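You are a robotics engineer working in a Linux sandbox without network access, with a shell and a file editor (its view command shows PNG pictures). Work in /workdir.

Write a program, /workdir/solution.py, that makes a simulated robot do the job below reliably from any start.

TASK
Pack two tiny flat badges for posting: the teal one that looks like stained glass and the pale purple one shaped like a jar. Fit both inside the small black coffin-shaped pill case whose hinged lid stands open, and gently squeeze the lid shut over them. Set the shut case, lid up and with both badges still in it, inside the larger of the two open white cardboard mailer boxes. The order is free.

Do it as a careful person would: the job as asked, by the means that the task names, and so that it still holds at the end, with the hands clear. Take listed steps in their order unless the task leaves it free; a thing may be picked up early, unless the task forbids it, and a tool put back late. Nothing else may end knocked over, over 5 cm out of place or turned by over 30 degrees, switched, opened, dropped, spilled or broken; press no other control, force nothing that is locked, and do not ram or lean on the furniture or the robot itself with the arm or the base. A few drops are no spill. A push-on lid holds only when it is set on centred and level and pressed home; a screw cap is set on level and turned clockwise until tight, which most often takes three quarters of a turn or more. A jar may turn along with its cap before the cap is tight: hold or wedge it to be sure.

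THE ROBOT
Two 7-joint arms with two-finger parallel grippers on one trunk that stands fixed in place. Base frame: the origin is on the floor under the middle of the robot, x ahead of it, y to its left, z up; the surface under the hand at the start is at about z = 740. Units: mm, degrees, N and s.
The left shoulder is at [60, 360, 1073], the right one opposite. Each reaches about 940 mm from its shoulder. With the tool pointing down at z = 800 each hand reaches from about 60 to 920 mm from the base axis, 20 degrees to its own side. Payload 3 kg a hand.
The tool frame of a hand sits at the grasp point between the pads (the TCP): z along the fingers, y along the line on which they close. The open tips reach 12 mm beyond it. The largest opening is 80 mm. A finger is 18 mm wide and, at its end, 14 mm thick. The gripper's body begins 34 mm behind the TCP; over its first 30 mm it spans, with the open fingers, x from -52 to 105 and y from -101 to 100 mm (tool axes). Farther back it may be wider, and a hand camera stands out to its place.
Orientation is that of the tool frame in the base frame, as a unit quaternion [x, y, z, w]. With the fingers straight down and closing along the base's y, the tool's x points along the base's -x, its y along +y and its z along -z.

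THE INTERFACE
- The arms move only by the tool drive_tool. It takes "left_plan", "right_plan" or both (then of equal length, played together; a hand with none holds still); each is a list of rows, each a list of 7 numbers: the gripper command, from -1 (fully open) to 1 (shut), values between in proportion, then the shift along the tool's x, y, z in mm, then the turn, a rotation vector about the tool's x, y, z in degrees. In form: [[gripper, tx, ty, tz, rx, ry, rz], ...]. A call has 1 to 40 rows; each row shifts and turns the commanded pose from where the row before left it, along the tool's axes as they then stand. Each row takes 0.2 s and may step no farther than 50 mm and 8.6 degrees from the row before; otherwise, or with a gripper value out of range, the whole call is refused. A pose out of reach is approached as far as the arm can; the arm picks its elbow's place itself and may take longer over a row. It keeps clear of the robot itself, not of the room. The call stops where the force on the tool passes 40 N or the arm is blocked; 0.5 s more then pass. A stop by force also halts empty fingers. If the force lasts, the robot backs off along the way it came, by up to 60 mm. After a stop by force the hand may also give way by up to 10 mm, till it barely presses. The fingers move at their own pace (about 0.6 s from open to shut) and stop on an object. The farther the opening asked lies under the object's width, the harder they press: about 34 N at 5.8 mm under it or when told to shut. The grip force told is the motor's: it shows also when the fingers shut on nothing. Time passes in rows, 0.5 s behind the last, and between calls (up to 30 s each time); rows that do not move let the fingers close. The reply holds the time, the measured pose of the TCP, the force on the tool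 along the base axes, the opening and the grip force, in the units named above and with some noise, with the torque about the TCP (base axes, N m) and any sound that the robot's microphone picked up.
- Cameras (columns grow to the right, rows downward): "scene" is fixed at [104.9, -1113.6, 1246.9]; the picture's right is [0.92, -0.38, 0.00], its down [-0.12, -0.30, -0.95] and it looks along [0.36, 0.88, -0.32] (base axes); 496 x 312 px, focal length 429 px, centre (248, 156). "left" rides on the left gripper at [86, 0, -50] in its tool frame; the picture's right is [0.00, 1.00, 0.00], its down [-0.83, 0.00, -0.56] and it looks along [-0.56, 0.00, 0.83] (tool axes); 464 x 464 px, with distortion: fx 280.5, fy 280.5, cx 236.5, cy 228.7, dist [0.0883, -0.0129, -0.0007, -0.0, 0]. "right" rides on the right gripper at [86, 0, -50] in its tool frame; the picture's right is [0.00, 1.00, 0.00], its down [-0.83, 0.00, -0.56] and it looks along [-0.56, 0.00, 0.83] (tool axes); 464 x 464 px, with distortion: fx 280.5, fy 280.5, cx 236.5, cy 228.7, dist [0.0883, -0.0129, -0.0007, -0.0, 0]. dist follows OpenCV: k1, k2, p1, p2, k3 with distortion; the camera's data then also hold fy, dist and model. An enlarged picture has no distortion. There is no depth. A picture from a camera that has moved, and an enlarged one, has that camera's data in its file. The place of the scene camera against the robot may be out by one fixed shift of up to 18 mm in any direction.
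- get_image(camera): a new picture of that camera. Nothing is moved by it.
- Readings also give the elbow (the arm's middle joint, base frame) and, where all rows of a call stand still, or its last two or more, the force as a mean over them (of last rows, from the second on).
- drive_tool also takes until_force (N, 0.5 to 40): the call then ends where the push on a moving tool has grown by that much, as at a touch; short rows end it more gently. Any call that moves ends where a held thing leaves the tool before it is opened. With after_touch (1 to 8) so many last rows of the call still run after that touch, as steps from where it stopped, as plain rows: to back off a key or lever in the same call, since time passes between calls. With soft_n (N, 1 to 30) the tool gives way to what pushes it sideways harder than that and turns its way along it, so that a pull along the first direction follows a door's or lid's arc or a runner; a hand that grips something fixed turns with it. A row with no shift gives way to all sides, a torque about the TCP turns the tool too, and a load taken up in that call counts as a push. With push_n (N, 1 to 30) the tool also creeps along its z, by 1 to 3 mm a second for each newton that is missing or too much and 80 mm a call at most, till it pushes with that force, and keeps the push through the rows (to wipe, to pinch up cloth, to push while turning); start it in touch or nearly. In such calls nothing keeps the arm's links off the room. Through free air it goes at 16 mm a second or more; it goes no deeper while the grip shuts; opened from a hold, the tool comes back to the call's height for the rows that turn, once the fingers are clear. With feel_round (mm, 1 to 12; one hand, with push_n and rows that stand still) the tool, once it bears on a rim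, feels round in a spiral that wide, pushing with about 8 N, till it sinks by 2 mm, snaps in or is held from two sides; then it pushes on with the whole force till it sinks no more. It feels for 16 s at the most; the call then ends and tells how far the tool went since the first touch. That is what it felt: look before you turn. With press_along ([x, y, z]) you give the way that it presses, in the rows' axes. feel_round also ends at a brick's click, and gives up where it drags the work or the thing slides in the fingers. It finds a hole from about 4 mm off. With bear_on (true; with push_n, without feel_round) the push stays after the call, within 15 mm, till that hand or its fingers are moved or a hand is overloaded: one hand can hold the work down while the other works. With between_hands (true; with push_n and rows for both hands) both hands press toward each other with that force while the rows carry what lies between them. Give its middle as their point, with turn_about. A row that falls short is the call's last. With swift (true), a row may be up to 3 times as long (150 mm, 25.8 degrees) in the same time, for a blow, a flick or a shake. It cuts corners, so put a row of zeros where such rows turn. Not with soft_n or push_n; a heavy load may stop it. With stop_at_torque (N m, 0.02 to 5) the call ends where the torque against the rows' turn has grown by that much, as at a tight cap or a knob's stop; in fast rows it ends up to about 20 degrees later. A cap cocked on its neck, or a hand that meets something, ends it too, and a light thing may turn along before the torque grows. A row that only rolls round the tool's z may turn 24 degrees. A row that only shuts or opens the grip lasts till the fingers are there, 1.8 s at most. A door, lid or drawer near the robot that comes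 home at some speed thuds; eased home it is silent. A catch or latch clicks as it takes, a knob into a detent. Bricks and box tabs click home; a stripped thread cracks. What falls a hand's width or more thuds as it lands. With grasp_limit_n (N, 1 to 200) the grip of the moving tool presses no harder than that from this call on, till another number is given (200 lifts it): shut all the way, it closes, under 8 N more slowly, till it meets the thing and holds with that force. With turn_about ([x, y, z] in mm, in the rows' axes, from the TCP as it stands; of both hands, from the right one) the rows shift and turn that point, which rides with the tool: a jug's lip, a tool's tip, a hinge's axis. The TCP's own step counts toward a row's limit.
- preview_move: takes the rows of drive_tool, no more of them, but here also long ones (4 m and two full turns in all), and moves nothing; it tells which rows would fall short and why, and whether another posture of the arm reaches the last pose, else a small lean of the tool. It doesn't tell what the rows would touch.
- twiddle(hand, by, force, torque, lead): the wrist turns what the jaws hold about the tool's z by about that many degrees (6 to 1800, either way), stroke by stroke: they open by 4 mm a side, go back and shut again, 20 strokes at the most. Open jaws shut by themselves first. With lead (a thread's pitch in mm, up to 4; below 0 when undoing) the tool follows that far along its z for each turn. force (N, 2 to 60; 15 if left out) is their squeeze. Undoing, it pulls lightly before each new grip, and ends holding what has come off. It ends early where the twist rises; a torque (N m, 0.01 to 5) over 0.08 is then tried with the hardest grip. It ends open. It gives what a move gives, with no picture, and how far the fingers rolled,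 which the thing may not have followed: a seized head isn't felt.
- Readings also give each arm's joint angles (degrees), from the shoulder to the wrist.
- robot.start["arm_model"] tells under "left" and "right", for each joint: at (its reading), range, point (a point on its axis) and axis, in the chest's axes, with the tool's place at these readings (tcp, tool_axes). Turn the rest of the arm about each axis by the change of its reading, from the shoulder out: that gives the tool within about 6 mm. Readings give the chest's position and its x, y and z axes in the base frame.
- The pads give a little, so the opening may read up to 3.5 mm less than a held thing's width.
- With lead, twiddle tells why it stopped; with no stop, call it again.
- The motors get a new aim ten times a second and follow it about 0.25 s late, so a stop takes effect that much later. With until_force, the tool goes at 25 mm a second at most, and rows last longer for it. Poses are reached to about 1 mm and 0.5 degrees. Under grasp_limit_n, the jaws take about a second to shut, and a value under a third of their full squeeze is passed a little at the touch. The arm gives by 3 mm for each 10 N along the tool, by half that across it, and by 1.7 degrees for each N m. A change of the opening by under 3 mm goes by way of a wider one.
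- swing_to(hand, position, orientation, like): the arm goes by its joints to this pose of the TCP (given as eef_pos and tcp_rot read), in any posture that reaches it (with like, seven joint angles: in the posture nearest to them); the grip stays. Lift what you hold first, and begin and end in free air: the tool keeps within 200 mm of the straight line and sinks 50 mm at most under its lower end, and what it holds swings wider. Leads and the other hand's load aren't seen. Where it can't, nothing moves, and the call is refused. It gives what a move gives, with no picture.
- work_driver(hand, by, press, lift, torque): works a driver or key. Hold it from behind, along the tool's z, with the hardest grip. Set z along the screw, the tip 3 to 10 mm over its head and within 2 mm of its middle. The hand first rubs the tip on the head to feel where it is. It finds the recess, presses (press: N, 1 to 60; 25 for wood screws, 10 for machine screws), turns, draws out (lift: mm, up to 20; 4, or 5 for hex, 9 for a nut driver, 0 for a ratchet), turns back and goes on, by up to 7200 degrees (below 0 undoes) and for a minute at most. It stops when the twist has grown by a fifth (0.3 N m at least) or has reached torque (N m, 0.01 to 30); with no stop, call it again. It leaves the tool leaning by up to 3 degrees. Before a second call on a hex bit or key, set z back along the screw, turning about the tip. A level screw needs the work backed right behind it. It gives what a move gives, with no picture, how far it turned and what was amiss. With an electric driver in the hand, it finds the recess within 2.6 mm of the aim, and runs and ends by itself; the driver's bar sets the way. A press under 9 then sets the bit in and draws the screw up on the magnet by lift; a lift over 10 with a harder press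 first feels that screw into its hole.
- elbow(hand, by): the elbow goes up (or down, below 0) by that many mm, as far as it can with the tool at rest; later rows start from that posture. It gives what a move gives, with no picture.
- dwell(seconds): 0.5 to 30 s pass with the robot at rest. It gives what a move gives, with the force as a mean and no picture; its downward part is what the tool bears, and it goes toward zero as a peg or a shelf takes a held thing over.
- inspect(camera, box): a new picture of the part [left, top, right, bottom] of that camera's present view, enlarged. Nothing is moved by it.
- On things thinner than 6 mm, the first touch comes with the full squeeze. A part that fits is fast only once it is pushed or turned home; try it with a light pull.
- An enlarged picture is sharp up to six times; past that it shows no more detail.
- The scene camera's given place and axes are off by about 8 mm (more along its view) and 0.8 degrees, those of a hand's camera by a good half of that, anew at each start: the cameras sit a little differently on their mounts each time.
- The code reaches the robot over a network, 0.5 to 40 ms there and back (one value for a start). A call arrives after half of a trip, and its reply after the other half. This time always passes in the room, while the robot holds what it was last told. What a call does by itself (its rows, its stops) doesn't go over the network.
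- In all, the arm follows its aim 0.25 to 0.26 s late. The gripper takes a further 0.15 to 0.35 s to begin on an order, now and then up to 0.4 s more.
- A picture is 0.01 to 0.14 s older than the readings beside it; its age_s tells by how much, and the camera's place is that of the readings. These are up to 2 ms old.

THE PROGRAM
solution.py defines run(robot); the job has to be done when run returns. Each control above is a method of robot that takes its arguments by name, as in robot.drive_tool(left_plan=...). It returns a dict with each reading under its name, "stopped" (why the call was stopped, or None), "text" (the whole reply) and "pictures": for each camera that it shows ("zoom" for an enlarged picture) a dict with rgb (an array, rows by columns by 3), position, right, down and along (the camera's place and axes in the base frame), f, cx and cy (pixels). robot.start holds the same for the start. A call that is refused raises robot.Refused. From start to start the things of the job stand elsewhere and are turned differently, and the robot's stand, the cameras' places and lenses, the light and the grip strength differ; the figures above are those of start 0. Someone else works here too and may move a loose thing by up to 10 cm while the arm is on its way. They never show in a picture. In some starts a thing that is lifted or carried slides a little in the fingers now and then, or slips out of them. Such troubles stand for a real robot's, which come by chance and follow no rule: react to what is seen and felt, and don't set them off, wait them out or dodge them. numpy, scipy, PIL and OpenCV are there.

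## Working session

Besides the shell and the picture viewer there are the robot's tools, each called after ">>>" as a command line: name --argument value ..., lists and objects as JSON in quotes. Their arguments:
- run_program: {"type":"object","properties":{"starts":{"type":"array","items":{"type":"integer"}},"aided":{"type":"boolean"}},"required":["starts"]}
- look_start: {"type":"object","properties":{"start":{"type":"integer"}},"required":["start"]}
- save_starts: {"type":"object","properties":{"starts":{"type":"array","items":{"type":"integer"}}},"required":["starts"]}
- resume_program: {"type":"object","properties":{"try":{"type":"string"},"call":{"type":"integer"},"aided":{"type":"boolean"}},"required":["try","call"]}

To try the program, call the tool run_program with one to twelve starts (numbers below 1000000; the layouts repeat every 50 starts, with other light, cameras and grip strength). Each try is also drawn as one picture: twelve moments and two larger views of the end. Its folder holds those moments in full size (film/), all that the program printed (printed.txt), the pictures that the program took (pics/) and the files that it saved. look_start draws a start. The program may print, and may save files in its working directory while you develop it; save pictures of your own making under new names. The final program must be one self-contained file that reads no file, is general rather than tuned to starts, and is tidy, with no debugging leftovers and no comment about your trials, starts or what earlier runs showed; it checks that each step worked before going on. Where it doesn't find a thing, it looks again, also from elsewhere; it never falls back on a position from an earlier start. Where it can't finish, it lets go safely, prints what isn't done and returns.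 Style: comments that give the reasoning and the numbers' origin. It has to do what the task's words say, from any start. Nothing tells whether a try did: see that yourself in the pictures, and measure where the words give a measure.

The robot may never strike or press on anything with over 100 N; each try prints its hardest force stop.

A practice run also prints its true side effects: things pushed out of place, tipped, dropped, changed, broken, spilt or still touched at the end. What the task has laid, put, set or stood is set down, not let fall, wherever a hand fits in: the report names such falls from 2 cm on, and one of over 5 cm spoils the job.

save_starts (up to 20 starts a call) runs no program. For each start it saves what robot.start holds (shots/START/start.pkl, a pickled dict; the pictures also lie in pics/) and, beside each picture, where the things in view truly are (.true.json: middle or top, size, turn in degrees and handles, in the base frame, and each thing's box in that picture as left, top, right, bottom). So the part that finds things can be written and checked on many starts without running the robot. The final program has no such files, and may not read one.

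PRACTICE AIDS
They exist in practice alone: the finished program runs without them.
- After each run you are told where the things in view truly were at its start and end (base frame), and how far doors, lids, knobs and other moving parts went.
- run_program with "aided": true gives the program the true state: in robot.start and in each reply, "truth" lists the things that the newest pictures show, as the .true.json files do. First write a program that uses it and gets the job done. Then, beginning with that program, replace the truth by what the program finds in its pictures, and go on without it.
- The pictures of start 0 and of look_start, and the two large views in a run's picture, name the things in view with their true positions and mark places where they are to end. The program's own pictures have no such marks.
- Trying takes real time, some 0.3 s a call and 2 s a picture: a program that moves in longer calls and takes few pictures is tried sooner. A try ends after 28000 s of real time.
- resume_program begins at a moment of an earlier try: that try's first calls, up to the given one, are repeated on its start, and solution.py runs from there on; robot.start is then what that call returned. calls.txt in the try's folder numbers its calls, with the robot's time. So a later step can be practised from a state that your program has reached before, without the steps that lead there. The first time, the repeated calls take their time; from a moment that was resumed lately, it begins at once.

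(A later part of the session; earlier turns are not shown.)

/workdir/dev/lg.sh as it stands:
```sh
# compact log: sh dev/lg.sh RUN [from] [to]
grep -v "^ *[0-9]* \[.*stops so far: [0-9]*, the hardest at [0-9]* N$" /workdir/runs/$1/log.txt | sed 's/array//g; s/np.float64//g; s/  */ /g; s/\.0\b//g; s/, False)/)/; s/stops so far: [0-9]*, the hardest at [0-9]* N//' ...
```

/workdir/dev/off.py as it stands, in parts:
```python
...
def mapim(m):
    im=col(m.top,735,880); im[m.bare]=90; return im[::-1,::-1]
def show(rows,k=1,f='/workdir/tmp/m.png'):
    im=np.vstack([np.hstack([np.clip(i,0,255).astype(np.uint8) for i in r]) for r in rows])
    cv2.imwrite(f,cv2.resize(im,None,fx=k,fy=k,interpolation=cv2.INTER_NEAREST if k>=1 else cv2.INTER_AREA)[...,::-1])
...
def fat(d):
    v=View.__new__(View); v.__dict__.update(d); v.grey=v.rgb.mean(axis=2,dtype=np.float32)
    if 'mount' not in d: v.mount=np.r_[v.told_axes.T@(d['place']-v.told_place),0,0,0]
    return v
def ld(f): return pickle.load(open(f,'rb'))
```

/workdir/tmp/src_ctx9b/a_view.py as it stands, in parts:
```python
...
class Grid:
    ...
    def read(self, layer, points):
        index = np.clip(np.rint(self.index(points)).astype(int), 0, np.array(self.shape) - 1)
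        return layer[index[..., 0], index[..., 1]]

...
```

```bash
cd /workdir && cat src/d_plan.py
```

```text
# ---------------------------------------------------------------- poses and room

# From the arm's model: the last joint's axis lies 207 mm behind the TCP, the wrist 88 mm beside
# it, and the wrist stays between 205 and 719 mm from the shoulder. By swinging its elbow aside
# the arm can make do with 35 mm less, though not from every posture.
WRIST_BEHIND, WRIST_BESIDE, ARM_FOLDED, ARM_LENGTH, ELBOW_PLAY = 207.0, 88.0, 205.0, 719.0, 35.0
HOVER = 77.0  # this far above a grip, the camera's axis meets the thing
LOW_HOVER = 30.0  # the fingertips are still clear of the case's rim


@dataclass(frozen=True)
class Pose:
    """A pose of a hand: its TCP, the angles of pointing_down, and the fingers' opening."""

    tcp: np.ndarray
    yaw: float = 0.0
    pitch: float = 0.0
    roll: float = 0.0
    gap: float = 80.0

    @cached_property
    def axes(self):
        return pointing_down(self.yaw, self.pitch, self.roll)

    def points(self, tool_points):
        return tool_points @ self.axes.T + self.tcp

    def at(self, spot):
        """This pose, which is given in a thing's own frame, when the thing stands at spot."""
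        return replace(self, tcp=placed(self.tcp, spot), yaw=self.yaw + spot[3])

    def raised(self, by):
        return replace(self, tcp=self.tcp + by * UP)

    def at_height(self, z):
        return self.raised(z - self.tcp[2])

    def upright(self):
        """The pose with the fingers straight down and the wrist where it is."""
        return Pose(self.tcp - WRIST_BEHIND * self.axes[:, 2] * [1, 1, 0], self.yaw, gap=self.gap)

    def mixed(self, other, share):
        """The pose that share of the way to other, with other's opening."""
        return Pose(*[(1 - share) * getattr(self, key) + share * getattr(other, key)
                      for key in ("tcp", "yaw", "pitch", "roll")], other.gap)

    def steps(self, goal, length):
        """Poses on the straight way to goal, at most length and 8 degrees (a row's limit) apart."""
        swing = sum(abs(getattr(goal, key) - getattr(self, key)) for key in ("yaw", "pitch", "roll"))
        count = max(1, int(np.ceil(max(np.linalg.norm(goal.tcp - self.tcp) / length, swing / 8))))
        return [self.mixed(goal, (k + 1) / count) for k in range(count)]


def way_through(poses):
    return [pose for a, b in zip(poses, poses[1:]) for pose in a.steps(b, 15)]


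def camera_at(place, yaw, pitch):
    return Pose(place - pointing_down(yaw, pitch) @ CAMERA_AT, yaw, pitch)


def filled(ranges):
    """Points all through a block, 8 mm apart across and 18 along the fingers."""
    return block(*[np.linspace(a, b, int(np.ceil(abs(b - a) / pitch)) + 1)
                   for (a, b), pitch in zip(ranges, (8, 8, 18))])


@lru_cache(maxsize=None)
def hand_points(gap):
    return np.vstack([filled(ranges) for ranges in hand_blocks(gap)])


def distance_to(part):
    """A function that tells how far points are from a convex part; it errs on the near side."""
    faces = np.unique(ConvexHull(part).equations.round(4), axis=0)
    return lambda points: (points @ faces[:, :3].T + faces[:, 3]).max(axis=1)


class Room:
    """How much room there is beside the things of the height map, and round some loose parts."""

    def __init__(self, heights):
        self.grid, self.levels, self.solids, self.floor = heights.grid, heights.levels, [], TABLE
        # The map is good to 3 mm in height.
        self.free = np.array([self.inside(heights.top <= z - 3) for z in self.levels]
                             + [np.full(self.grid.shape, 100)], np.uint8)
        self.table, self.low = self.inside(heights.bare), self.inside(heights.top < TABLE + 30)
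        self.free[0] = self.table

    def inside(self, mask):
        return np.minimum(cv2.distanceTransform(mask.astype(np.uint8), cv2.DIST_L2, 5) * self.grid.cell, 100)

    def beside(self, parts, floor=TABLE):
        """This room with those parts in it, for work on a surface at the height floor."""
        room = copy.copy(self)
        room.solids, room.floor = self.solids + [distance_to(part) for part in parts], floor
        return room

    def around(self, points):
        # The map cannot tell what is under 7 mm high from print or shadow. Only what comes
        # right down to the table has to keep off all of that.
        level = np.searchsorted(self.levels, np.maximum(points[:, 2], self.floor + 11)) - 1
        level[points[:, 2] > self.levels[-1] + 6] = -1
        level[points[:, 2] < TABLE + 2.8] = 0
        rows, columns = np.clip(np.rint(self.grid.index(points)).astype(int), 0,
                                np.array(self.grid.shape) - 1).T
        room = float(self.free[level, rows, columns].min())
        return min([room] + [solid(points).min() for solid in self.solids if room > 0])

    def clearance(self, *poses):
        return min(self.around(pose.points(hand_points(round(pose.gap)))) for pose in poses)


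# ---------------------------------------------------------------- ways to do each step


@dataclass(frozen=True)
class Way:
    """The poses that a step takes, in the frame of the thing handled, and points on the lines
    of sight that it needs. The drawback counts against the way's room, in mm."""

    drawback: float
    poses: tuple
    sight: np.ndarray = None

    def at(self, spot):
        return [pose.at(spot) for pose in self.poses]


def tip_at(point, yaw, pitch=0.0, roll=0.0, gap=80.0, across=0.0):
    """The pose with the fingertips at point: their middle, or the spot so far across from it."""
    return Pose(point - pointing_down(yaw, pitch, roll) @ [0, across, TIP], yaw, pitch, roll, gap)


def standing(point, yaw, pitch, gap):
    """The pose with the fingertips over point and their lower edge on its level."""
    return tip_at(point + 8.8 * abs(np.sin(np.radians(pitch))) * UP, yaw, pitch, gap=gap)


def badge_ways():
    """Square across its width a badge holds; gripped askew, it can shoot out of the fingers.
    A slight lean lifts the camera or the motor over a tall neighbour."""
    rim = np.array([13 * heading(angle) + 5 * UP for angle in range(0, 360, 45)])
    for yaw, askew, pitch, gap in itertools.product((0, 180), (0, -15, 15), (0, -5, 5), (38, 29)):
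        pose = standing(np.zeros(3), yaw + askew, pitch, gap)
        sight = np.linspace(rim, pose.raised(LOW_HOVER).points(CAMERA_AT), 16).reshape(-1, 3)
        yield Way(abs(askew) / 5 + abs(pitch) / 2 + (38 - gap) / 3, (pose,), sight)


def nudge_ways():
    """The shut fingers on top of a badge. Held flat, they may overlap it by a third only;
    leaning far, to get under an overhang, they must have their lower edge on it."""
    stands = [*itertools.product((0, -4, 4), (0, -6, 6, -11, 11)), *itertools.product((-15, -28), (8, 2))]
    for yaw, (pitch, off) in itertools.product(range(0, 360, 15), stands):
        yield Way(abs(pitch) / 2 + abs(off), (standing(off * heading(yaw) + 2.5 * UP, yaw, pitch, 0),))


def squeezing(side, gap, out=0.0):
    """The hand astride the open case and rolled by 25 degrees: the low finger backs the front
    wall 8 mm above the table, the high one folds the lid over and ends on top of it."""
    return tip_at(np.array([20.0, 15.0, 8.0]) + out * heading(5), 5 - 90 * side, 0, 25 * side, gap,
                  side * gap / 2)


def hook_ways():
    """One finger of the open hand in the widest part of the tray, where it fits at any yaw.
    The gripper's body then reaches only 54 mm beyond it."""
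    tray, lid = map(distance_to, case_parts((0, 0, 0, 0, LID_OPEN)))
    for yaw, side, roll, pitch in itertools.product(range(0, 360, 15), (1, -1), (0, 12), (0, -15)):
        pose = tip_at(np.array([-1.0, 10.0, 9.0]), yaw, pitch, side * roll, 80, side * (40 + PAD / 2))
        other_finger = pose.points(filled(finger_ends(80)[0 if side > 0 else 1]))
        if lid(pose.points(hand_points(80))).min() > 4 and tray(other_finger).min() > 10:
            yield Way(roll / 4 - pitch / 4, (pose,))


BADGE_WAYS, NUDGE_WAYS = list(badge_ways()), list(nudge_ways())
# The fingers close along the case, where they have room to let go; from the front the camera sees in.
LAY_WAYS = [Way(drawback, (tip_at(np.array([-0.2, 6.0, CASE_FLOOR]), yaw, gap=26),))
            for drawback, yaw in ((0, 178), (4, -2))]
# Coming down 4.5 mm out, the fingertips pass the front rim and the lid's edge with 3.5 to spare.
SQUEEZE_WAYS = [Way(0, (squeezing(side, 80, 4.5), squeezing(side, 56), squeezing(side, 32)))
                for side in (1, -1)]
# One pad lies flat on the front wall of the leg, the other meets the back shoulder right opposite.
LIFT_WAYS = [Way(0, (tip_at(np.array([-2.1, 5.1, 10.0]), yaw, gap=58),)) for yaw in (81, -99)]
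# Inside the tray the fingers would jam at an opening of 52. At 44 they have 4 mm of play at each
# narrow end, and steer it. Their tips stay 9.5 mm up, clear of two badges.
CAGE_WAYS = [Way(drawback, (tip_at(np.array([-0.7, 3.0, 9.5]), yaw, gap=6),
                            tip_at(np.array([0.6, 1.0, 9.5]), yaw, gap=44)))
             for drawback, yaw in ((0, 180), (2, 0))]
HOOK_WAYS = list(hook_ways())
# The shut fingers on the middle of the shut lid: the pads hold it better than the table does.
PRESS_WAYS = [Way(0, (tip_at(np.array([-1.0, 4.0, CASE_TOP]), yaw, gap=0),)) for yaw in range(0, 360, 15)]


def open_ways(ways, spot, hands, room, margin=5.0):
    """Each (score, hand, way) that can be done with that margin when the thing is at spot."""
    for way in ways:
        poses = way.at(spot)
        able = [hand for hand in hands if hand.reaches(*poses, spare=5 + margin)]
        if not able or (clearance := room.clearance(*poses)) < margin:
            continue
        if way.sight is None or room.around(placed(way.sight, spot)) >= min(margin, 6):
            # The first 6 mm of room count threefold, and more than 16 make a way no better.
            score = min(clearance, 16) + 2 * min(clearance, 6) - way.drawback
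            yield from ((score, hand, way) for hand in able)


def is_open(*arguments):
    return next(open_ways(*arguments), None) is not None


def spots_round(spot, reach, turns, room, spare):
    """Spots on the table with spare mm of it bare all round, the nearest first; a degree of turn
    counts as half a mm."""
    steps = np.arange(-reach, reach + 1, 8.0)
    moves = block(steps, steps, turns)
    moves = moves[room.grid.read(room.table, spot[:2] + moves[:, :2]) > spare]
    for dx, dy, dyaw in moves[np.argsort(np.hypot(*moves.T[:2]) + np.abs(moves[:, 2]) / 2)]:
        yield np.r_[spot[0] + dx, spot[1] + dy, TABLE, spot[3] + dyaw, spot[4:]]


def along(outline, pace):
    """Points all along a closed outline."""
    ends = zip(outline, np.roll(outline, -1, axis=0))
    return np.vstack([np.linspace(a, b, int(np.linalg.norm(b - a) / pace) + 2) for a, b in ends])


CASE_FOOT = along(prism(CASE_OUTLINE, 0, 0)[:6], 6.0)


def stow_ways(box, load, slid, hand):
    """Each (score, pose in the box's frame) that sets the held case into the box.

    The gripper's body is longer than the box, so it comes to rest across the rim, with the case
    1 cm over the floor. Camera and motor then have to fit between the two flaps.
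    """
    ends = [distance_to(plate) for plate in box_ends()]
    points = np.vstack([hand_points(46), load.shape + [slid, 0, 0]])
    for yaw, pitch, shift in itertools.product((0, 180), (0, 3, 6, 9), range(-32, 33, 2)):
        pose = Pose(np.array([shift, 0.0, 0.0]), yaw, pitch, gap=46)
        pose = pose.raised(BOX_DEPTH - pose.points(block((-21, 21), [0], [-34]))[:, 2].min())
        spare = min(hand.spare_reach(pose.at(box).raised(up)) for up in (0, 150))
        if spare > 2 and (room := min(end(pose.points(points)).min() for end in ends)) > 0:
            yield room + min(spare, 12) / 3 - pitch / 5, pose


def play(pose, direction):
    """How far the fingertips that stand in the tray at pose go in a direction before they meet its
    wall; both are given in the case's frame."""
    walls = ConvexHull(CASE_CAVITY).equations
    tips = pose.points(np.vstack([block(xs, ys, [TIP]) for xs, ys, _ in finger_ends(pose.gap)]))
    gaps = -(tips[tips[:, 2] < CASE_RIM, :2] @ walls[:, :2].T + walls[:, 2])
    closing = np.maximum(walls[:, :2] @ direction[:2], 1e-6)
    return min((gaps[(gaps > 0).all(axis=1)] / closing).ravel(), default=0.0)


def plan_drag(case, options, room, turns, will_do):
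    """How to slide the case over bare table to the nearest spot that will do, by one of the options
    (hand, way): that option, the spots on the way and how far the hand leads them; or None."""
    lid = along(case_parts((0, 0, 0, 0, case[4]))[1][:6], 12.0)
    # Where it stands the map may show less room than the 4 mm asked for on the way.
    foot_room = min(room.around(placed(CASE_FOOT, case)), 4)
    lid_room = min(room.around(placed(lid, case)), 4)
    for goal in spots_round(case, 176, turns, room, 26) if options else ():
        futile = np.linalg.norm((goal - case)[:4] * [1, 1, 0, 0.5]) < 15  # lost in the case's own turning
        if futile or room.around(placed(CASE_FOOT, goal)) < 8 or not will_do(goal):
            continue
        course = bearing(goal - case)
        for via in ((case + goal) / 2, np.r_[goal[:3], case[3:]]):
            track = np.vstack([np.linspace(case, via, 12), np.linspace(via, goal, 12)])
            if all(room.around(placed(CASE_FOOT, spot)) >= foot_room
                   and room.around(placed(lid, spot)) >= lid_room for spot in track):
                for hand, way in options:
                    lead = np.r_[heading(course), 0, 0] * play(way.poses[-1], heading(course - goal[3]))
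                    poses = [way.poses[-1].at(spot) for spot in (case + lead / 2, *track + lead)]
                    if hand.reaches(*poses) and room.clearance(*poses) >= 4:
                        return hand, way, (via, goal), lead
    return None


def plan_nudge(badge, options, room, packers):
    """The stroke, by one of the options (hand, way), that leaves a badge easiest to take, and best
    by one of the packers: that option and the goal, or None. A badge lags behind the fingertips
    by a tenth of the way, so that it would be left behind by strokes much over 30 mm."""
    hands = {hand for hand, _ in options} | set(packers)

    def worth(goal):
        grips = open_ways(BADGE_WAYS, goal, hands, room, 6)
        scores = [score + 10 * (hand in packers) for score, hand, _ in grips]
        # Where one stroke is not enough, it should gain room and turn the badge square to the hand.
        askew = min(abs(wrapped(way.at(badge)[0].yaw - goal[3], 180)) for _, way in options)
        return (max(scores, default=0) + room.around(goal[None, :3]) / 5 - askew / 10
                - abs(goal[3] - badge[3]) / 30)

    least = min(room.around(badge[None, :3]), 10)
    goals = spots_round(badge, 24, (0, -12, 12, -25, 25, -40, 40, -60, 60), room, 14) if options else ()
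    for goal in sorted(goals, key=worth, reverse=True):
        track = np.linspace(badge, goal, 8)
        for hand, way in options if room.around(track[:, :3]) >= least and np.any(goal != badge) else ():
            poses = [way.at(spot)[0] for spot in track]
            if hand.reaches(*poses) and all(room.clearance(pose) >= 2 for pose in poses[::-1]):
                return hand, way, goal
    return None


def detour(room, start, end):
    """A corner for the way from start to end that keeps a load over low ground, where it can be
    picked up again if it slips: each mm over tall things counts tenfold."""
    def cost(via):
        legs = [np.linspace(a, b, 25) for a, b in ((start[:2], via), (via, end[:2]))]
        return sum(np.linalg.norm(leg[-1] - leg[0]) * (1 + 9 * np.mean(room.grid.read(room.low, leg) < 30))
                   for leg in legs)

    across = (end - start)[1::-1] * [1, -1]
    shares = itertools.product((0.5, 0.2, 0.35, 0.65, 0.8), np.arange(-0.5, 0.51, 0.05))
    return min((start[:2] + ahead * (end - start)[:2] + aside * across for ahead, aside in shares), key=cost)
```

```bash
cd /workdir && cat src/e_hand.py src/b_map.py; cat dev/off.py dev/sab.py mks.sh mk.sh
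```

```text
# ---------------------------------------------------------------- the hands

# Where each camera looks the table over from, at z = 1090: x, y, and the tool's yaw and pitch.
# The spots lie about 100 mm apart and out of line, so that edges of any direction show parallax.
SURVEY = {
    "left": ((330, 200, -20, 15), (420, 90, 0, 25), (340, -30, -20, 12), (480, -20, 20, 18),
             (520, 130, 0, 25), (620, 70, -20, 18), (620, 230, -70, 25), (740, 70, -110, 25),
             (740, 210, -90, 25), (500, 280, -50, 20)),
    "right": ((330, -400, 20, 15), (420, -290, 0, 25), (340, -150, 25, 12), (450, -50, 45, 18),
              (540, -130, 0, 25), (560, -270, -20, 18), (650, -160, 20, 15), (750, -130, 110, 25),
              (780, -300, 95, 25), (650, -400, 60, 22), (500, -450, 30, 20)),
}


@dataclass
class Load:
    """What a hand holds: its name, the way it was taken, where from, its corners in the tool
    frame, the opening under which it cannot be between the pads, the hand's pose at the grip,
    and a picture of it from just before."""

    name: str
    way: Way
    origin: np.ndarray
    shape: np.ndarray
    least_gap: float
    grip: Pose
    picture: View
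    unsure: bool = False  # it has slid or knocked against something, and must be taken anew
    spots_tried: tuple = ()  # where it could not be set down

    def slid(self, view):
        """How far it has moved along the tool's x since the fingers came round it, by the pattern
        on its top; None if that pattern does not show. The pads also centre it and turn it square."""
        def pattern(view, half, axes, origin):
            log = np.log(view.rgb.astype(np.float32) + 10)
            log += 2 * (log - log.mean(axis=2, keepdims=True))  # gloss changes the tint the least
            detail = blurred(log, 0.7) - blurred(log, 2.5)
            # With the contrast evened out, a shadow's edge counts no more than a printed line.
            detail /= np.sqrt(blurred((detail ** 2).mean(axis=2), 2.5) + 0.04 ** 2)[..., None]
            top = self.shape[:, 2].min()
            return view.flatten(detail, Grid(-half, half, 0.5), top, axes=axes, origin=origin)

        half = (0.35 * np.ptp(self.shape[:, :2], axis=0)).clip(0, 20)
        field = pattern(view, half + [14, 4], view.axes, view.tcp)
        stamps = (pattern(self.picture, half, self.grip.axes @ turn("z", turned), self.grip.tcp)
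                  for turned in range(-30, 31, 6))
        match = np.max([cv2.matchTemplate(field, stamp, cv2.TM_CCOEFF_NORMED) for stamp in stamps],
                       axis=(0, 2))
        return match.argmax() * 0.5 - 14 if match.max() > 0.33 else None


class Dropped(Stuck):
    """The hand's load has left the fingers."""

    def __init__(self, load, where):
        super().__init__(f"the {load.name} slipped out of the fingers")
        self.load, self.where = load, where


class Hand:
    """One arm with its gripper and its camera."""

    def __init__(self, robot, name):
        self.robot, self.name = robot, name
        self.side = 1 if name == "left" else -1
        self.shoulder = np.add(robot.start["chest position"], robot.start["arm_model"][name]["point"][0])
        # The right hand rests farther out: the left one may have to work in front of its shoulder.
        self.rest = Pose(np.array([420.0, 480.0 if name == "left" else -620.0, 1080.0]))
        self.mount, self.load, self.levellings = None, None, 0
        self.read(robot.start)
        self.aim = self.pose

    def read(self, reply):
        axes = Rotation.from_quat(reply[f"{self.name}_tcp_rot"]).as_matrix()
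        yaw, pitch, roll = Rotation.from_matrix(axes @ np.diag([-1, 1, -1])).as_euler("ZYX", degrees=True)
        self.pose = self.unwound(Pose(np.array(reply[f"{self.name}_eef_pos"], float), yaw, pitch, -roll,
                                      reply[f"{self.name}_finger_gap"]))

    def easy_yaw(self, point):
        """The tool's yaw with the last joint in the middle of its range of 164 degrees each way."""
        return bearing(point - self.shoulder) - 45 * self.side

    def unwound(self, pose):
        middle = self.easy_yaw(pose.tcp)
        return replace(pose, yaw=middle + wrapped(pose.yaw - middle))

    def stretch(self, pose):
        """How far the wrist is from the shoulder at pose."""
        along = pose.axes[:, 2]
        back = self.shoulder - pose.tcp + WRIST_BEHIND * along
        return np.hypot(back @ along, np.linalg.norm(np.cross(back, along)) - WRIST_BESIDE)

    def spare_reach(self, pose):
        """How many mm the arm has to spare at pose; below 0 also if the last joint lacks range."""
        if abs(wrapped(pose.yaw - self.easy_yaw(pose.tcp))) > 142:
            return -100.0
        stretch = self.stretch(pose)
        return min(ARM_LENGTH - stretch, stretch - ARM_FOLDED + ELBOW_PLAY)

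    def unfolded(self, pose):
        """The pose, leaned away from the shoulder if the elbow would otherwise meet its stop.
        Only down at the table, where the fingers must stay as planned, does it count on its play."""
        least = ARM_FOLDED - np.interp(pose.tcp[2], (TABLE + 20, TABLE + 50), (ELBOW_PLAY, 0))
        ahead, aside, _ = heading(bearing(pose.tcp - self.shoulder) - pose.yaw)
        leans = (replace(pose, pitch=pose.pitch + by * ahead, roll=pose.roll + by * aside)
                 for by in np.arange(0, 30, 0.5))
        return next((lean for lean in leans if self.stretch(lean) >= least), pose)

    def reaches(self, *poses, spare=7):
        return all(self.spare_reach(pose) > spare for pose in poses)

    def drive(self, *goals, step=45.0, **options):
        """Move straight through the goals, step mm a row, and come to rest. Gives the reply."""
        rows, last = [], self.aim
        for goal in goals:
            grip = 1.0 if self.load else float(np.clip(1 - goal.gap / 40, -1, 1))
            for stage in map(self.unfolded, last.steps(self.unwound(goal), step)):
                for pose in last.steps(stage, step + 1):
                    spin = Rotation.from_matrix(last.axes.T @ pose.axes).as_rotvec(degrees=True)
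                    rows.append([grip, *map(float, last.axes.T @ (pose.tcp - last.tcp)), *map(float, spin)])
                    last = pose
            rows.append([grip] + [0.0] * 6)  # the arm follows a row late and would cut the corner
        for first in range(0, len(rows), 40):
            try:
                reply = self.robot.drive_tool(**{f"{self.name}_plan": rows[first:first + 40]}, **options)
            except self.robot.Refused as why:
                self.aim = replace(self.pose, gap=self.aim.gap)
                raise Stuck(f"a move of the {self.name} hand was refused ({why})") from why
            self.read(reply)
            if reply["stopped"]:
                break
        # Rows count from the commanded pose, which the readings miss by a millimetre either way.
        arrived = np.linalg.norm(self.pose.tcp - last.tcp) < 10 and abs(self.pose.yaw - last.yaw) < 3
        trusted = np.linalg.norm(self.pose.tcp - last.tcp) < 2.5 and not reply["stopped"]
        self.aim = replace(self.pose.mixed(last, 0.5 * trusted), gap=last.gap)
        if self.load and self.pose.gap < self.load.least_gap:
            load, self.load = self.load, None
            raise Dropped(load, self.pose.tcp)
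        if not arrived and not (reply["stopped"] and "until_force" in options):
            raise Stuck(f"the {self.name} hand did not get to {last.tcp.round()}")
        return reply

    def ease(self, goal):
        """Go to goal at 25 mm/s, ready to stop at a touch; 3 N is five times the force's noise."""
        if self.drive(goal, step=5, until_force=3)["stopped"]:
            if self.load:
                self.load.unsure = True
            raise Stuck(f"the {self.name} hand met something at {self.pose.tcp.round()}")

    def touch_down(self, goal, early):
        """Feel for what the hand should come to rest on at goal, or up to early mm above it."""
        self.ease(goal.raised(early + 2))
        if not self.drive(goal.raised(-6), step=0.4, until_force=2)["stopped"]:
            raise Stuck(f"the {self.name} hand found nothing to rest on at {goal.tcp.round()}")

    def rub(self, *goals):
        """Slide what the fingertips rest on, bearing down with 5 N."""
        self.drive(*[goal.at_height(self.aim.tcp[2]) for goal in goals], step=3, push_n=5)

    def set_gap(self, gap, **options):
        """Move only the fingers. They may begin up to 0.75 s late."""
        self.drive(*[replace(self.aim, gap=gap)] * 2, **options)

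    def grip(self, name, way, spot, parts, view, force, gaps):
        """Shut on the thing that view shows at spot; the opening must then lie within gaps."""
        self.set_gap(0, grasp_limit_n=force)
        gap = self.pose.gap
        if not gaps[0] < gap < gaps[1]:
            self.set_gap(way.poses[0].gap)
            raise Stuck(f"the fingers shut to {gap} mm, which is not the {name}")
        shape = (np.vstack(parts) - self.pose.tcp) @ self.pose.axes
        self.load = Load(name, way, spot, shape, gaps[0], self.pose, view)
        self.aim = replace(self.aim, gap=gap)

    def release(self):
        """Open by 5.5 mm: clear of the pads' give, and no wider, for there are walls near."""
        self.load = None
        self.set_gap(self.pose.gap + 5.5)

    def look(self):
        picture = self.robot.get_image(camera=self.name)["pictures"][self.name]
        mount = np.zeros(6) if self.mount is None else self.mount
        view = View(picture, mount, self.pose.tcp, self.pose.axes, self.pose.gap)
        if self.load:
            view.hide(self.load.shape)
        return view

    def level(self, views, case):
        """The survey's pictures all look down, so they leave the camera's height open by up to
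        5 mm. The open case, of known size and on the table, tells it; the mean of all looks counts."""
        fit, support = fit_outline(case_parts, case, (8, 8, 8, 8, 0), views,
                                   lambda view: darkness(view, case), 0.1, (5, 4, 2.5, 1.5))
        if support > 0.66:
            self.levellings += 1
            up = views[0].told_axes.T @ views[0].axes @ pointing_down(0, 20).T @ UP  # at the survey's pitch
            self.mount[:3] += up * (case[2] - fit[2]) / self.levellings

    def survey(self, shift):
        """Pictures from this hand's survey spots, all moved by shift. They go far above all things."""
        views = []
        for x, y, yaw, pitch in SURVEY[self.name]:
            self.drive(camera_at(np.array([x, y, 1090.0]) + shift, yaw, pitch))
            views.append(self.look())
        self.drive(self.rest)
        if self.mount is None:
            self.mount = calibrate(views)
        if self.mount is None:
            raise Stuck(f"the {self.name} camera's pictures show too little to calibrate it")
        return views


# ---------------------------------------------------------------- the height map


def table_coloured(view):
    """Pixels that may show the bare table: its grey, in light or shade, under any colour cast."""
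    rgb = blurred(view.rgb, 1.0) + 4
    grey = rgb.mean(axis=2)
    bright = np.percentile(grey[view.clear], 90)
    tint = np.log(rgb / grey[..., None])
    pale = view.clear & (grey > 0.5 * bright) & (grey < 250) & (np.abs(tint).max(axis=2) < 0.2)
    cast = np.median(tint[pale], axis=0) if pale.sum() > 500 else np.zeros(3)
    neutral = (np.abs(tint - cast).max(axis=2) < 0.11) | (rgb.min(axis=2) > 235)
    return neutral & (grey > 0.25 * bright)


class HeightMap:
    """How high things stand on the table, and where it is bare.

    Where the pictures, laid on a level, agree in their fine detail, a surface lies on that level.
    Space in front of such a surface, or in front of table-coloured pixels, is free. All else is
    taken as solid, so plain dark things come out too large rather than too small.
    The parts named as loose are looked through: they are going to be moved.
    """

    grid = Grid((240, -600), (960, 420), 2.0)  # all of the table that the arms reach
    levels = np.arange(TABLE - 2, TABLE + 160, 3.0)

    def __init__(self, views, loose):
        grid, levels = self.grid, self.levels
        agreement = self.agreement(views, loose)
        depths, votes, seen = [], 0, 0
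        for view in views:
            through = view.silhouette(loose)
            coloured = table_coloured(view) | through
            best = np.where(through, 1, 0.15).astype(np.float32)
            depth = np.where(coloured, TABLE, 2000).astype(np.float32)
            for z, layer in zip(levels, agreement):
                score = cv2.warpPerspective(layer, view.plane(grid, z), view.size)
                depth[score > best] = z
                best = np.maximum(best, score)
            depths.append(np.where(view.clear, depth, np.float32(3000)))
            clear = view.flat_clear(grid, TABLE)
            votes = votes + clear * view.flatten(coloured.astype(np.float32), grid, TABLE + 1)
            seen = seen + clear
        bare = cv2.medianBlur((votes > np.maximum(0.4 * seen, 1.5)).astype(np.uint8), 5) > 0
        # Nothing stands between the robot and the table's front edge, where the bare table sets in.
        share = bare.sum(axis=1) / np.maximum((seen > 1).sum(axis=1), 100)
        front = np.argmax(np.convolve(np.r_[np.zeros(10), share], [1] * 10 + [-1] * 10, "valid")) + 3

        self.top = np.full(grid.shape, TABLE, np.float32)
        self.edges = np.zeros_like(agreement)
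        below = np.ones(grid.shape, bool)
        for k, z in enumerate(levels[1:], 1):
            free, watched = np.zeros((2, *grid.shape), np.uint8)
            for view, depth in zip(views, depths):
                behind = view.flatten(depth, grid, z, 3000, cv2.INTER_NEAREST)
                free += behind < z - 3.1
                watched += behind < 3000
            solid = free < np.maximum(1, 0.3 * watched)
            solid[:front] = False
            self.edges[k] = np.maximum(agreement[k], 0) * solid
            # What neither shows detail nor rests on something is a blind spot in mid-air.
            below = solid & (grown(below, 1) | (agreement[k] > 0.15))
            self.top[below] = z
        self.top = cv2.medianBlur(self.top, 5)  # specks under 6 mm across are grain
        # So are thin low streaks within 36 mm of the parts looked through: the rims of their shadows.
        thick = ndimage.binary_opening(~bare | (self.top > TABLE + 5), disc(3))
        streaks = grown(grid.covered(loose), 18) & ~thick & (self.top < TABLE + 15)
        self.top[streaks], bare[streaks] = TABLE, True
        # Plain white card looks like the table, but is ringed by its own high edge.
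        ring = grown(self.top > TABLE + 30, 5)
        ringed = grown(ndimage.binary_fill_holes(ring) & ~ring, 6)
        self.top[ringed] = np.maximum(self.top, cv2.dilate(self.top, disc(30)).clip(0, TABLE + 75))[ringed]
        self.bare = bare & (self.top < TABLE + 5)
        self.bare[:front] = False

    def agreement(self, views, loose):
        """For each level and cell, the mean correlation of all pairs of pictures, less what
        so few pictures would reach by chance."""
        details = []
        for view in views:
            log = np.log(blurred(view.rgb, 0.7) + 25)
            grey = log.mean(axis=2)
            detail = np.dstack([grey, (log[..., 0] - log[..., 2]) / 2, log[..., 1] - grey])
            usable = ~grown(~view.clear | view.silhouette(loose), 6)
            details.append(np.dstack([detail - blurred(detail, 3.0), usable]).astype(np.float32))
        layers = []
        for z in self.levels:
            total = np.zeros((*self.grid.shape, 3), np.float32)
            own, count = np.zeros((2, *self.grid.shape), np.float32)
            for view, detail in zip(views, details):
                flat = view.flatten(detail, self.grid, z)
                usable, flat = flat[..., 3] > 0.99, flat[..., :3]
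                power = np.einsum("ijk,ijk->ij", flat, flat)
                gain = usable / np.sqrt(blurred(power, 1.8) + 0.03 ** 2)  # 0.03 is above the grain
                total += flat * gain[..., None]
                own += power * gain ** 2
                count += usable
            mean = (np.einsum("ijk,ijk->ij", total, total) - own) / np.maximum(count * (count - 1), 1)
            layers.append(blurred(mean, 1.8) * (count >= 3) - 0.7 / np.maximum(count, 1))
        return np.array(layers, np.float32)
import sys,pickle,time,glob,os,warnings,types
warnings.simplefilter('ignore')
exec(''.join(open(f).read() for f in sorted(glob.glob('/workdir/src/*.py'))))
np.set_printoptions(suppress=True,precision=2,linewidth=200)
CT=np.array([[0,1,0],[-.8265,0,-.5629],[-.5629,0,.8265]]).T
def mk(r,mount=np.zeros(6),gap=80):
    p=list(r['pictures'].values())[0]
    R=Rotation.from_matrix(np.column_stack([p['right'],p['down'],p['along']])@CT.T).as_matrix()
    return View(p,mount,p['position']-R@CAMERA_AT,R,gap)
def views(run):
    d=pickle.load(open(f'/workdir/runs/{run}/survey.pkl','rb')); V=[]
    for h in ('left','right'):
        v=[mk(r) for r in d[h]]; d[h+'mount']=calibrate(v); V+=v
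    return V,d
def tr(d,name):
    for r in d['left']+d['right']:
        for e in r['truth']:
            if e['name']==name: return e
def hands():
    r=types.SimpleNamespace(start=pickle.load(open('/workdir/shots/3/start.pkl','rb')))
    return Hand(r,'left'),Hand(r,'right')
def col(a,lo,hi):
    m=np.isnan(a); o=cv2.applyColorMap(np.clip(np.nan_to_num((a-lo)/(hi-lo))*255,0,255).astype(np.uint8),cv2.COLORMAP_TURBO)[...,::-1].copy(); o[m]=0; return o
def mapim(m):
    im=col(m.top,735,880); im[m.bare]=90; return im[::-1,::-1]
def show(rows,k=1,f='/workdir/tmp/m.png'):
    im=np.vstack([np.hstack([np.clip(i,0,255).astype(np.uint8) for i in r]) for r in rows])
    cv2.imwrite(f,cv2.resize(im,None,fx=k,fy=k,interpolation=cv2.INTER_NEAREST if k>=1 else cv2.INTER_AREA)[...,::-1])
def draw(v,parts,common=False,im=None,c=(255,255,0)):
    im=v.rgb.copy() if im is None else im
    mix,n=outline_of(v,parts,common)
    for u in v.project(mix@np.vstack(parts)):
        if 0<=u[0]<im.shape[1]-1 and 0<=u[1]<im.shape[0]-1: im[int(round(u[1])),int(round(u[0]))]=c
    return im
def fat(d):
    v=View.__new__(View); v.__dict__.update(d); v.grey=v.rgb.mean(axis=2,dtype=np.float32)
    if 'mount' not in d: v.mount=np.r_[v.told_axes.T@(d['place']-v.told_place),0,0,0]
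    return v
def ld(f): return pickle.load(open(f,'rb'))


# ======== development: drop things on purpose to test the recovery (not part of the program)
def _sab(n):
    f=getattr(Job,n)
    def g(j,hand):
        for s in SAB:
            if s[0]==hand.load.name:
                SAB.remove(s); _log('#### drop',s)
                p=Pose(np.array([j.box[0]+s[1],j.box[1]+s[2],s[3]]),hand.easy_yaw(j.box[:3])+s[4])
                j.go(hand,p)
                if s[5]: hand.drive(replace(p,pitch=s[5]))
                load,hand.load=hand.load,None; w=hand.pose.tcp
                hand.set_gap(70); hand.drive(hand.aim.raised(40)); hand.drive(p.raised(40))
                raise Dropped(load,w)
        return f(j,hand)
    setattr(Job,n,g)
_sab('lay_badge'); _sab('stow_case')
cd /workdir; cat src/*.py dev/trace.py dev/sab.py > solution.py; echo "SAB=$1" >> solution.py; python -c "import solution"
cd /workdir; if [ "$1" = final ]; then cat src/*.py > solution.py; else cat src/*.py dev/trace.py > solution.py; fi; python -c "import solution" && wc -l solution.py
```

```bash
cd /workdir && cat dev/trace.py && ls runs/033_start322 && sh dev/lg.sh 033_start322 | grep -v level | cut -c1-220 | head -70
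```

```text
# ======== development trace (not part of the program)
import pickle as _pk, time as _tm
np.set_printoptions(suppress=True,precision=1,linewidth=220)
_T={}; _N=[0]
def _log(*a):
    with open('log.txt','a') as f: print(*a,file=f)
class _Spy:
    def __init__(s,r): s.r=r; s.start=r.start; s.Refused=r.Refused
    def __getattr__(s,n):
        f=getattr(s.r,n)
        def g(**k):
            r=f(**k); _N[0]+=1
            for e in (r.get('truth') or []): _T[e['name']]=e
            if n=='drive_tool':
                h='left' if 'left_plan' in k else 'right'; ex=[l for l in r['text'].split('\n') if not l.startswith(("left_","right_","chest","time","stops so","left joints","right joints"))]
                ex=[l[:22]+'..touch' if 'as much as was asked' in l else l for l in ex]
                with open('moves.txt','a') as o: print(_N[0],r['time_s'],h[0],len(k[h+'_plan']),r[h+'_eef_pos'],r[h+'_finger_gap'],r[h+'_grasp_force'],r[h+'_ft_force'],*ex,file=o)
                if ex: _log('     ',_N[0],r[h+'_eef_pos'],r[h+'_finger_gap'],*ex)
            return r
        return g
def _tr(name):
    e=_T.get({CASE:'hinged pill case',TEAL:'stained glass badge',JAR:'skull jar badge'}[name])
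    return e and (e['centre'],e['yaw'],e.get('tilt'),name==CASE and _T.get('pill case lid',{}).get('now')) or ''
def _wrap(cls,n,after=None,before=True):
    f=getattr(cls,n) if cls else globals()[n]
    def g(*a,**k):
        if before: _log(f'#{_N[0]}',n,*[getattr(x,'name',x) for x in a[1:] if isinstance(x,(str,Hand))])
        try: r=f(*a,**k)
        except Stuck as e:
            if before: _log('   !!',e)
            raise
        if after: after(r,*a,**k)
        return r
    setattr(cls,n,g) if cls else globals().__setitem__(n,g)
def _save(tag,*x): _pk.dump(x,open(f'{_N[0]:03d}_{tag}.pkl','wb'))
def _slim(v):
    d=dict(v.__dict__); d.pop('grey'); d['mount']=d['mount'].copy(); return d
for _n in 'look_round slide_case nudge_badge pick_badge lay_badge squeeze_lid lift_case stow_case put_down'.split(): _wrap(Job,_n)
_wrap(None,'holds_case',lambda r,b,v:(_log('   in box',r,_tr(CASE)),_save('inbox',_slim(v),b)),False)
_wrap(Job,'survey',lambda r,j:_log('  ',j.case,j.loose,j.box))
def _sg(r,j,name,views,near):
    _log(f'   {_N[0]} sight',name,r,'' if r is None or name!=CASE else round(fit_case(views,r,(1.5,))[1],2),_tr(name)); _save('sight',name,[_slim(v) for v in views],near,r,_tr(name))
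_wrap(Job,'sight',_sg,False)
_wrap(Job,'choose',lambda r,j,name,ways,spot,*a:_log('   way',r[0].name,r[1].poses[0].yaw,r[1].poses[0].pitch,r[1].poses[0].roll,r[1].poses[0].gap,round(j.room_for(name,spot[2]).clearance(*r[1].at(spot)))),False)
_wrap(None,'plan_drag',lambda r,*a:_log('   drag',r and (r[0].name,r[1].poses[0].yaw,r[1].poses[0].pitch,r[1].poses[0].roll,r[1].poses[0].gap,r[2][-1],r[3][:2])),False)
_wrap(None,'plan_nudge',lambda r,*a:_log('   nudge',r and (r[0].name,r[1].poses[0].yaw,r[1].poses[0].pitch,r[1].drawback,r[2])),False)
_wrap(Job,'home_in',lambda r,j,name,h,ways,w:ways is BADGE_WAYS and _log('   way',w.poses[0].yaw,w.poses[0].pitch,w.poses[0].gap),False)
_wrap(None,'lies_in',lambda r,*a:_log('   lies_in',r,_tr(a[1])),False)
_wrap(None,'fit_box',lambda r,v,*a:len(v)==1 and (_log(f'   {_N[0]} box',r),_save('box',_slim(v[0]),a[0])),False)
_wrap(Load,'slid',lambda r,l,v:(_log('   slid',r),_save('slid2',_slim(l.picture),_slim(v),l.shape,l.grip.tcp,l.grip.axes)),False)
_wrap(Hand,'grip',lambda r,h,*a:_log('   grip',h.pose.tcp,h.pose.gap),False)
_wrap(None,'find_fallen',lambda r,*a:_log('   fallen',r),False)
_wrap(Hand,'level',lambda r,h,v,c:_log('   level',h.name,h.levellings,h.mount[:3]),False)
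_hm=HeightMap.__init__
def _h(s,views,loose):
    _hm(s,views,loose); _save('map',s.top,s.bare); _save('survey',[_slim(v) for v in views],loose)
HeightMap.__init__=_h
_run=run
def run(robot): _run(_Spy(robot))
048_map.pkl
048_survey.pkl
051_sight.pkl
061_sight.pkl
064_sight.pkl
074_sight.pkl
077_sight.pkl
085_slid2.pkl
095_sight.pkl
108_sight.pkl
111_sight.pkl
119_slid2.pkl
122_sight.pkl
124_slid2.pkl
130_sight.pkl
146_sight.pkl
149_sight.pkl
157_slid2.pkl
160_sight.pkl
162_slid2.pkl
168_sight.pkl
171_sight.pkl
186_sight.pkl
189_sight.pkl
205_inbox.pkl
205_sight.pkl
253_map.pkl
253_survey.pkl
301_map.pkl
301_survey.pkl
349_box.pkl
349_map.pkl
349_survey.pkl
397_map.pkl
397_survey.pkl
calls.txt
film
film.png
log.txt
moves.txt
pics
printed.txt
solution.py
#0 survey
 [567.5 92.5 740. 242.1 115. ] {'teal badge': ([437. , -8.1, 740. , 24.5]), 'jar badge': ([ 435.1, -155.5, 740. , 36.4])} [ 750. -159.9 760.3 47.8]
 drag None
 drag None
 drag ('right', 150, 0, 0, 80, ([591.5, 108.5, 740. , 242.1, 115. ]), ([5.8, 3.9]))
#48 slide_case right
 51 sight pill case [566.5 91.8 740. 242.1 115. ] 0.94 ([567, 90, 748], -111, 0, 115)
 61 sight pill case [590.5 107.5 740. 253.6 115. ] 0.84 ([591, 106, 748], -100, 0, 115)
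 drag ('right', 180, 0, 0, 6, ([590.5, 115.5, 740. , 217.6, 115. ]), ([0. , 1.7]))
#61 slide_case right
 64 sight pill case [590.4 106.9 740. 254. 115. ] 0.93 ([591, 106, 748], -100, 0, 115)
 74 sight pill case [590.1 118. 740. 219.5 115. ] 0.98 ([590, 117, 748], -134, 0, 115)
#74 pick_badge jar badge right
 77 sight jar badge [ 434.1 -157.6 740. 36.4] ([436, -157, 741], 50, 0)
 way 0 0 38
 81 [435.4, -158.2, 752.4] 37.5 stopped in row 15 (rig..touch
 grip [ 435.5 -158.3 752.4] 15.7
 slid 0
#85 lay_badge right
 way right 178 0 0 26 21
 86 [505.6, -34.7, 814.6] 0 stopped in row 10 (right hand): the held thing left the tool; the commanded pose is now the measured one
 !! the jar badge slipped out of the fingers
#86 look_round jar badge
 lies_in False ([463, -112, 741], 57, 0)
 lies_in False ([463, -112, 741], 57, 0)
 lies_in False ([463, -112, 741], 57, 0)
 95 sight jar badge [ 462.3 -111.5 740. 41.8] ([463, -112, 741], 57, 0)
#95 nudge_badge teal badge
 nudge ('right', 75, -4, 2, ([413. , -32.1, 740. , 49.5]))
 99 [437.4, -8.2, 752.9] 0.1 stopped in row 26 (rig..touch
 !! the teal badge is not under the fingertips
#99 look_round teal badge
 lies_in False ([425, -99, 741], -168, 0)
 lies_in False ([425, -99, 741], -168, 0)
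 lies_in False ([425, -99, 741], -168, 0)
 108 sight teal badge [424. -98.6 740. 10.4] ([425, -99, 741], -168, 0)
#108 pick_badge teal badge right
 111 sight teal badge [423.3 -98.7 740. 10.4] ([425, -99, 741], -168, 0)
 way -15 0 38
 115 [423, -98.7, 752.6] 37.7 stopped in row 10 (rig..touch
 grip [423. -98.7 752.6] 19
 slid 0.5
#119 lay_badge right
 way right 178 0 0 26 21
 122 sight pill case [590. 117.7 740. 219.6 115. ] 0.99 ([590, 117, 748], -134, 0, 115)
 slid 2.5
 126 [594.3, 114.4, 755.7] 18.8 stopped in row 26 (rig..touch
 130 sight pill case [589.9 117.9 740. 219.6 115. ] 1 ([590, 117, 748], -134, 0, 115)
 lies_in True ([594, 114, 744], -135, 0)
#130 nudge_badge jar badge
 nudge ('right', 135, 0, 0, ([ 438.3, -135.5, 740. , 16.8]))
 134 [463.1, -110.6, 754.2] 0 stopped in row 13 (rig..touch
#137 look_round jar badge
 lies_in False ([439, -136, 741], 32, 0)
 lies_in False ([439, -136, 741], 32, 0)
 lies_in False ([439, -136, 741], 32, 0)
 146 sight jar badge [ 437.5 -135.3 740. 18. ] ([439, -136, 741], 32, 0)
#146 pick_badge jar badge right
 149 sight jar badge [ 436.1 -135.9 740. 18. ] ([439, -136, 741], 32, 0)
 way 0 0 38
 153 [435.8, -136, 752.3] 38.1 stopped in row 13 (rig..touch
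 grip [ 436.1 -135.6 752.4] 15.7
 slid 1.5
#157 lay_badge right
 way right 178 0 0 26 21
 160 sight pill case [589.8 117.6 740. 219.5 115. ] 0.99 ([590, 117, 748], -134, 0, 115)
 slid -0.5
 164 [593.8, 114, 758.3] 15.7 stopped in row 18 (rig..touch
 168 sight pill case [590.1 118. 740. 219.6 115. ] 0.99 ([590, 117, 748], -134, 0, 115)
 lies_in True ([597, 115, 747], 56, 0)
```

```bash
cd /workdir && sh dev/lg.sh 033_start322 | grep -v level | cut -c1-220 | sed -n 71,100p; cat > tmp/t1.py <<'E'
exec(open('/workdir/dev/off.py').read())
name,vs,near,r,t=ld('runs/033_start322/205_sight.pkl'); vs=[fat(v) for v in vs]
top,bare=ld('runs/033_start322/048_map.pkl')
m=types.SimpleNamespace(top=top,bare=bare)
im=mapim(m); im=cv2.resize(im,(696,464*696//510*510//510),interpolation=cv2.INTER_NEAREST) if 0 else im
pad=np.zeros((464,464*3,3),np.uint8); k=464/360
big=cv2.resize(im,None,fx=k,fy=k,interpolation=cv2.INTER_NEAREST); pad[:big.shape[0],:big.shape[1]]=big
top,bare=ld('runs/033_start322/253_map.pkl')
big=cv2.resize(mapim(types.SimpleNamespace(top=top,bare=bare)),None,fx=k,fy=k,interpolation=cv2.INTER_NEAREST); pad[:big.shape[0],700:700+big.shape[1]]=big
show([[v.rgb for v in vs],[pad]])
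E
python tmp/t1.py
```

```text
#168 squeeze_lid
 way right 95 0 -25 80 18
 171 sight pill case [590.6 118.7 740. 219.1 115. ] 0.82 ([590, 117, 748], -134, 0, 115)
 182 [592, 101.4, 766] 33.7 heard: click
 186 sight pill case [591. 121.2 740. 220.3 0. ] 0.97 ([591, 120, 748], -133, 0, -0)
#186 lift_case
 way right -99 0 0 58 23
 189 sight pill case [591.3 120.7 740. 220.6 0. ] 0.71 ([591, 120, 748], -133, 0, -0)
 grip [595.6 118.1 762.3] 39.9
#195 stow_case right
 196 [695.2, -53.8, 886.8] 20 stopped in row 11 (right hand): the held thing left the tool; the commanded pose is now the measured one
 !! the pill case slipped out of the fingers
#196 look_round pill case
 in box False ([655, 38, 759], -163, 13, -0)
 in box False ([655, 38, 759], -163, 13, -0)
 in box False ([655, 38, 759], -163, 13, -0)
 205 sight pill case None ([655, 38, 759], -163, 13, -0)
#205 survey
 None {} [ 750. -159.8 760.8 47.8]
#253 survey
 None {} [ 749.9 -159.7 761.2 47.8]
#301 survey
 349 box (([ 785.9, -150.1, 748.4, 137.8]), (0.45535714285714285))
 None {} [ 749.8 -160.2 761.6 47.8]
#349 survey
 None {} [ 749.9 -160.1 761. 47.8]
```

View /workdir/tmp/m.png

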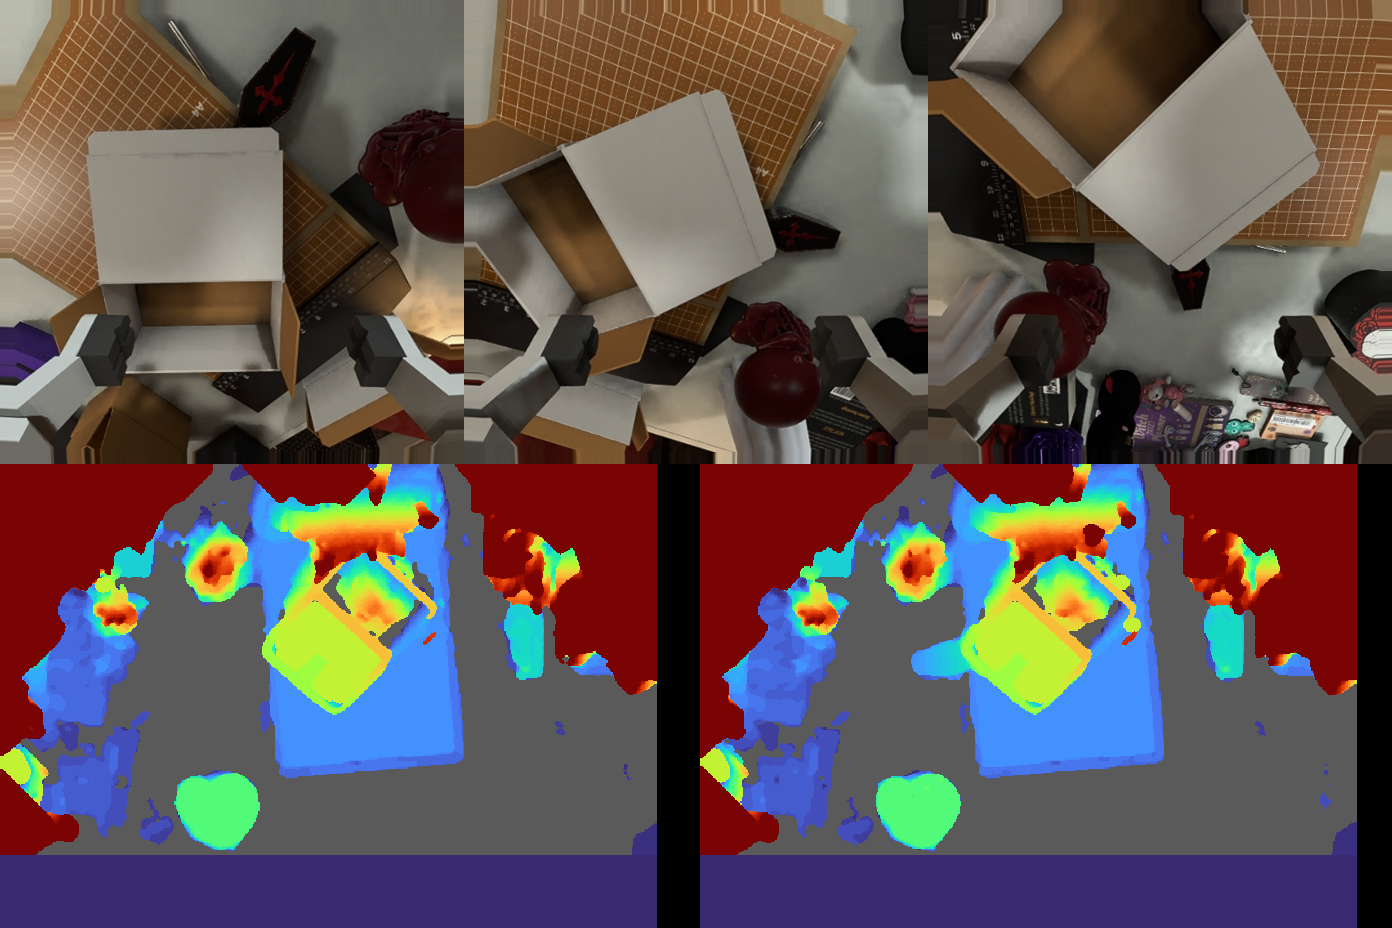

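```bash
cd /workdir && ls -d runs/*/ | wc -l; grep -l "lift_case" runs/*/log.txt | wc -l; for f in $(grep -l "pill case slipped" runs/*/log.txt); do echo "== $f"; grep -B1 -A6 "pill case slipped" $f | grep -v "in box False" | cut -c1-130 | head -5; done; grep -l "case has slid" runs/*/log.txt | wc -l
```

```text
136
86
== runs/028_start175/log.txt
      121 [617.2, 92.5, 867.7] 1.1 stopped in row 7 (right hand): the held thing left the tool; the commanded pose is now the meas
   !! the pill case slipped out of the fingers
#121 look_round pill case
   132 sight pill case [611.2  97.3 740.  114.3   0. ] 0.7 ([609.0, 99.0, 748.0], 124.0, 0, -0.0)
#132 lift_case
== runs/030_start225/log.txt
      119 [606.7, 122.4, 786.6] 20.0 stopped in row 5 (right hand): the held thing left the tool; the commanded pose is now the me
   !! the pill case slipped out of the fingers
#119 look_round pill case
   130 sight pill case [604.2 122.  740.  124.7   0. ] 0.86 ([603.0, 122.0, 748.0], 131.0, 0, -0.0)
#130 lift_case
== runs/031_start205/log.txt
      195 [512.5, 109.4, 786.9] 1.8 stopped in row 5 (right hand): the held thing left the tool; the commanded pose is now the mea
   !! the pill case slipped out of the fingers
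#195 look_round pill case
   206 sight pill case [512.3 105.  740.  328.6   0. ] 0.85 ([513.0, 104.0, 748.0], -25.0, 0, -0.0)
#206 lift_case
== runs/033_start322/log.txt
      196 [695.2, -53.8, 886.8] 20.0 stopped in row 11 (right hand): the held thing left the tool; the commanded pose is now the m
   !! the pill case slipped out of the fingers
#196 look_round pill case
   205 sight pill case None  ([655.0, 38.0, 759.0], -163.0, 13, -0.0)
#205 survey
0
```

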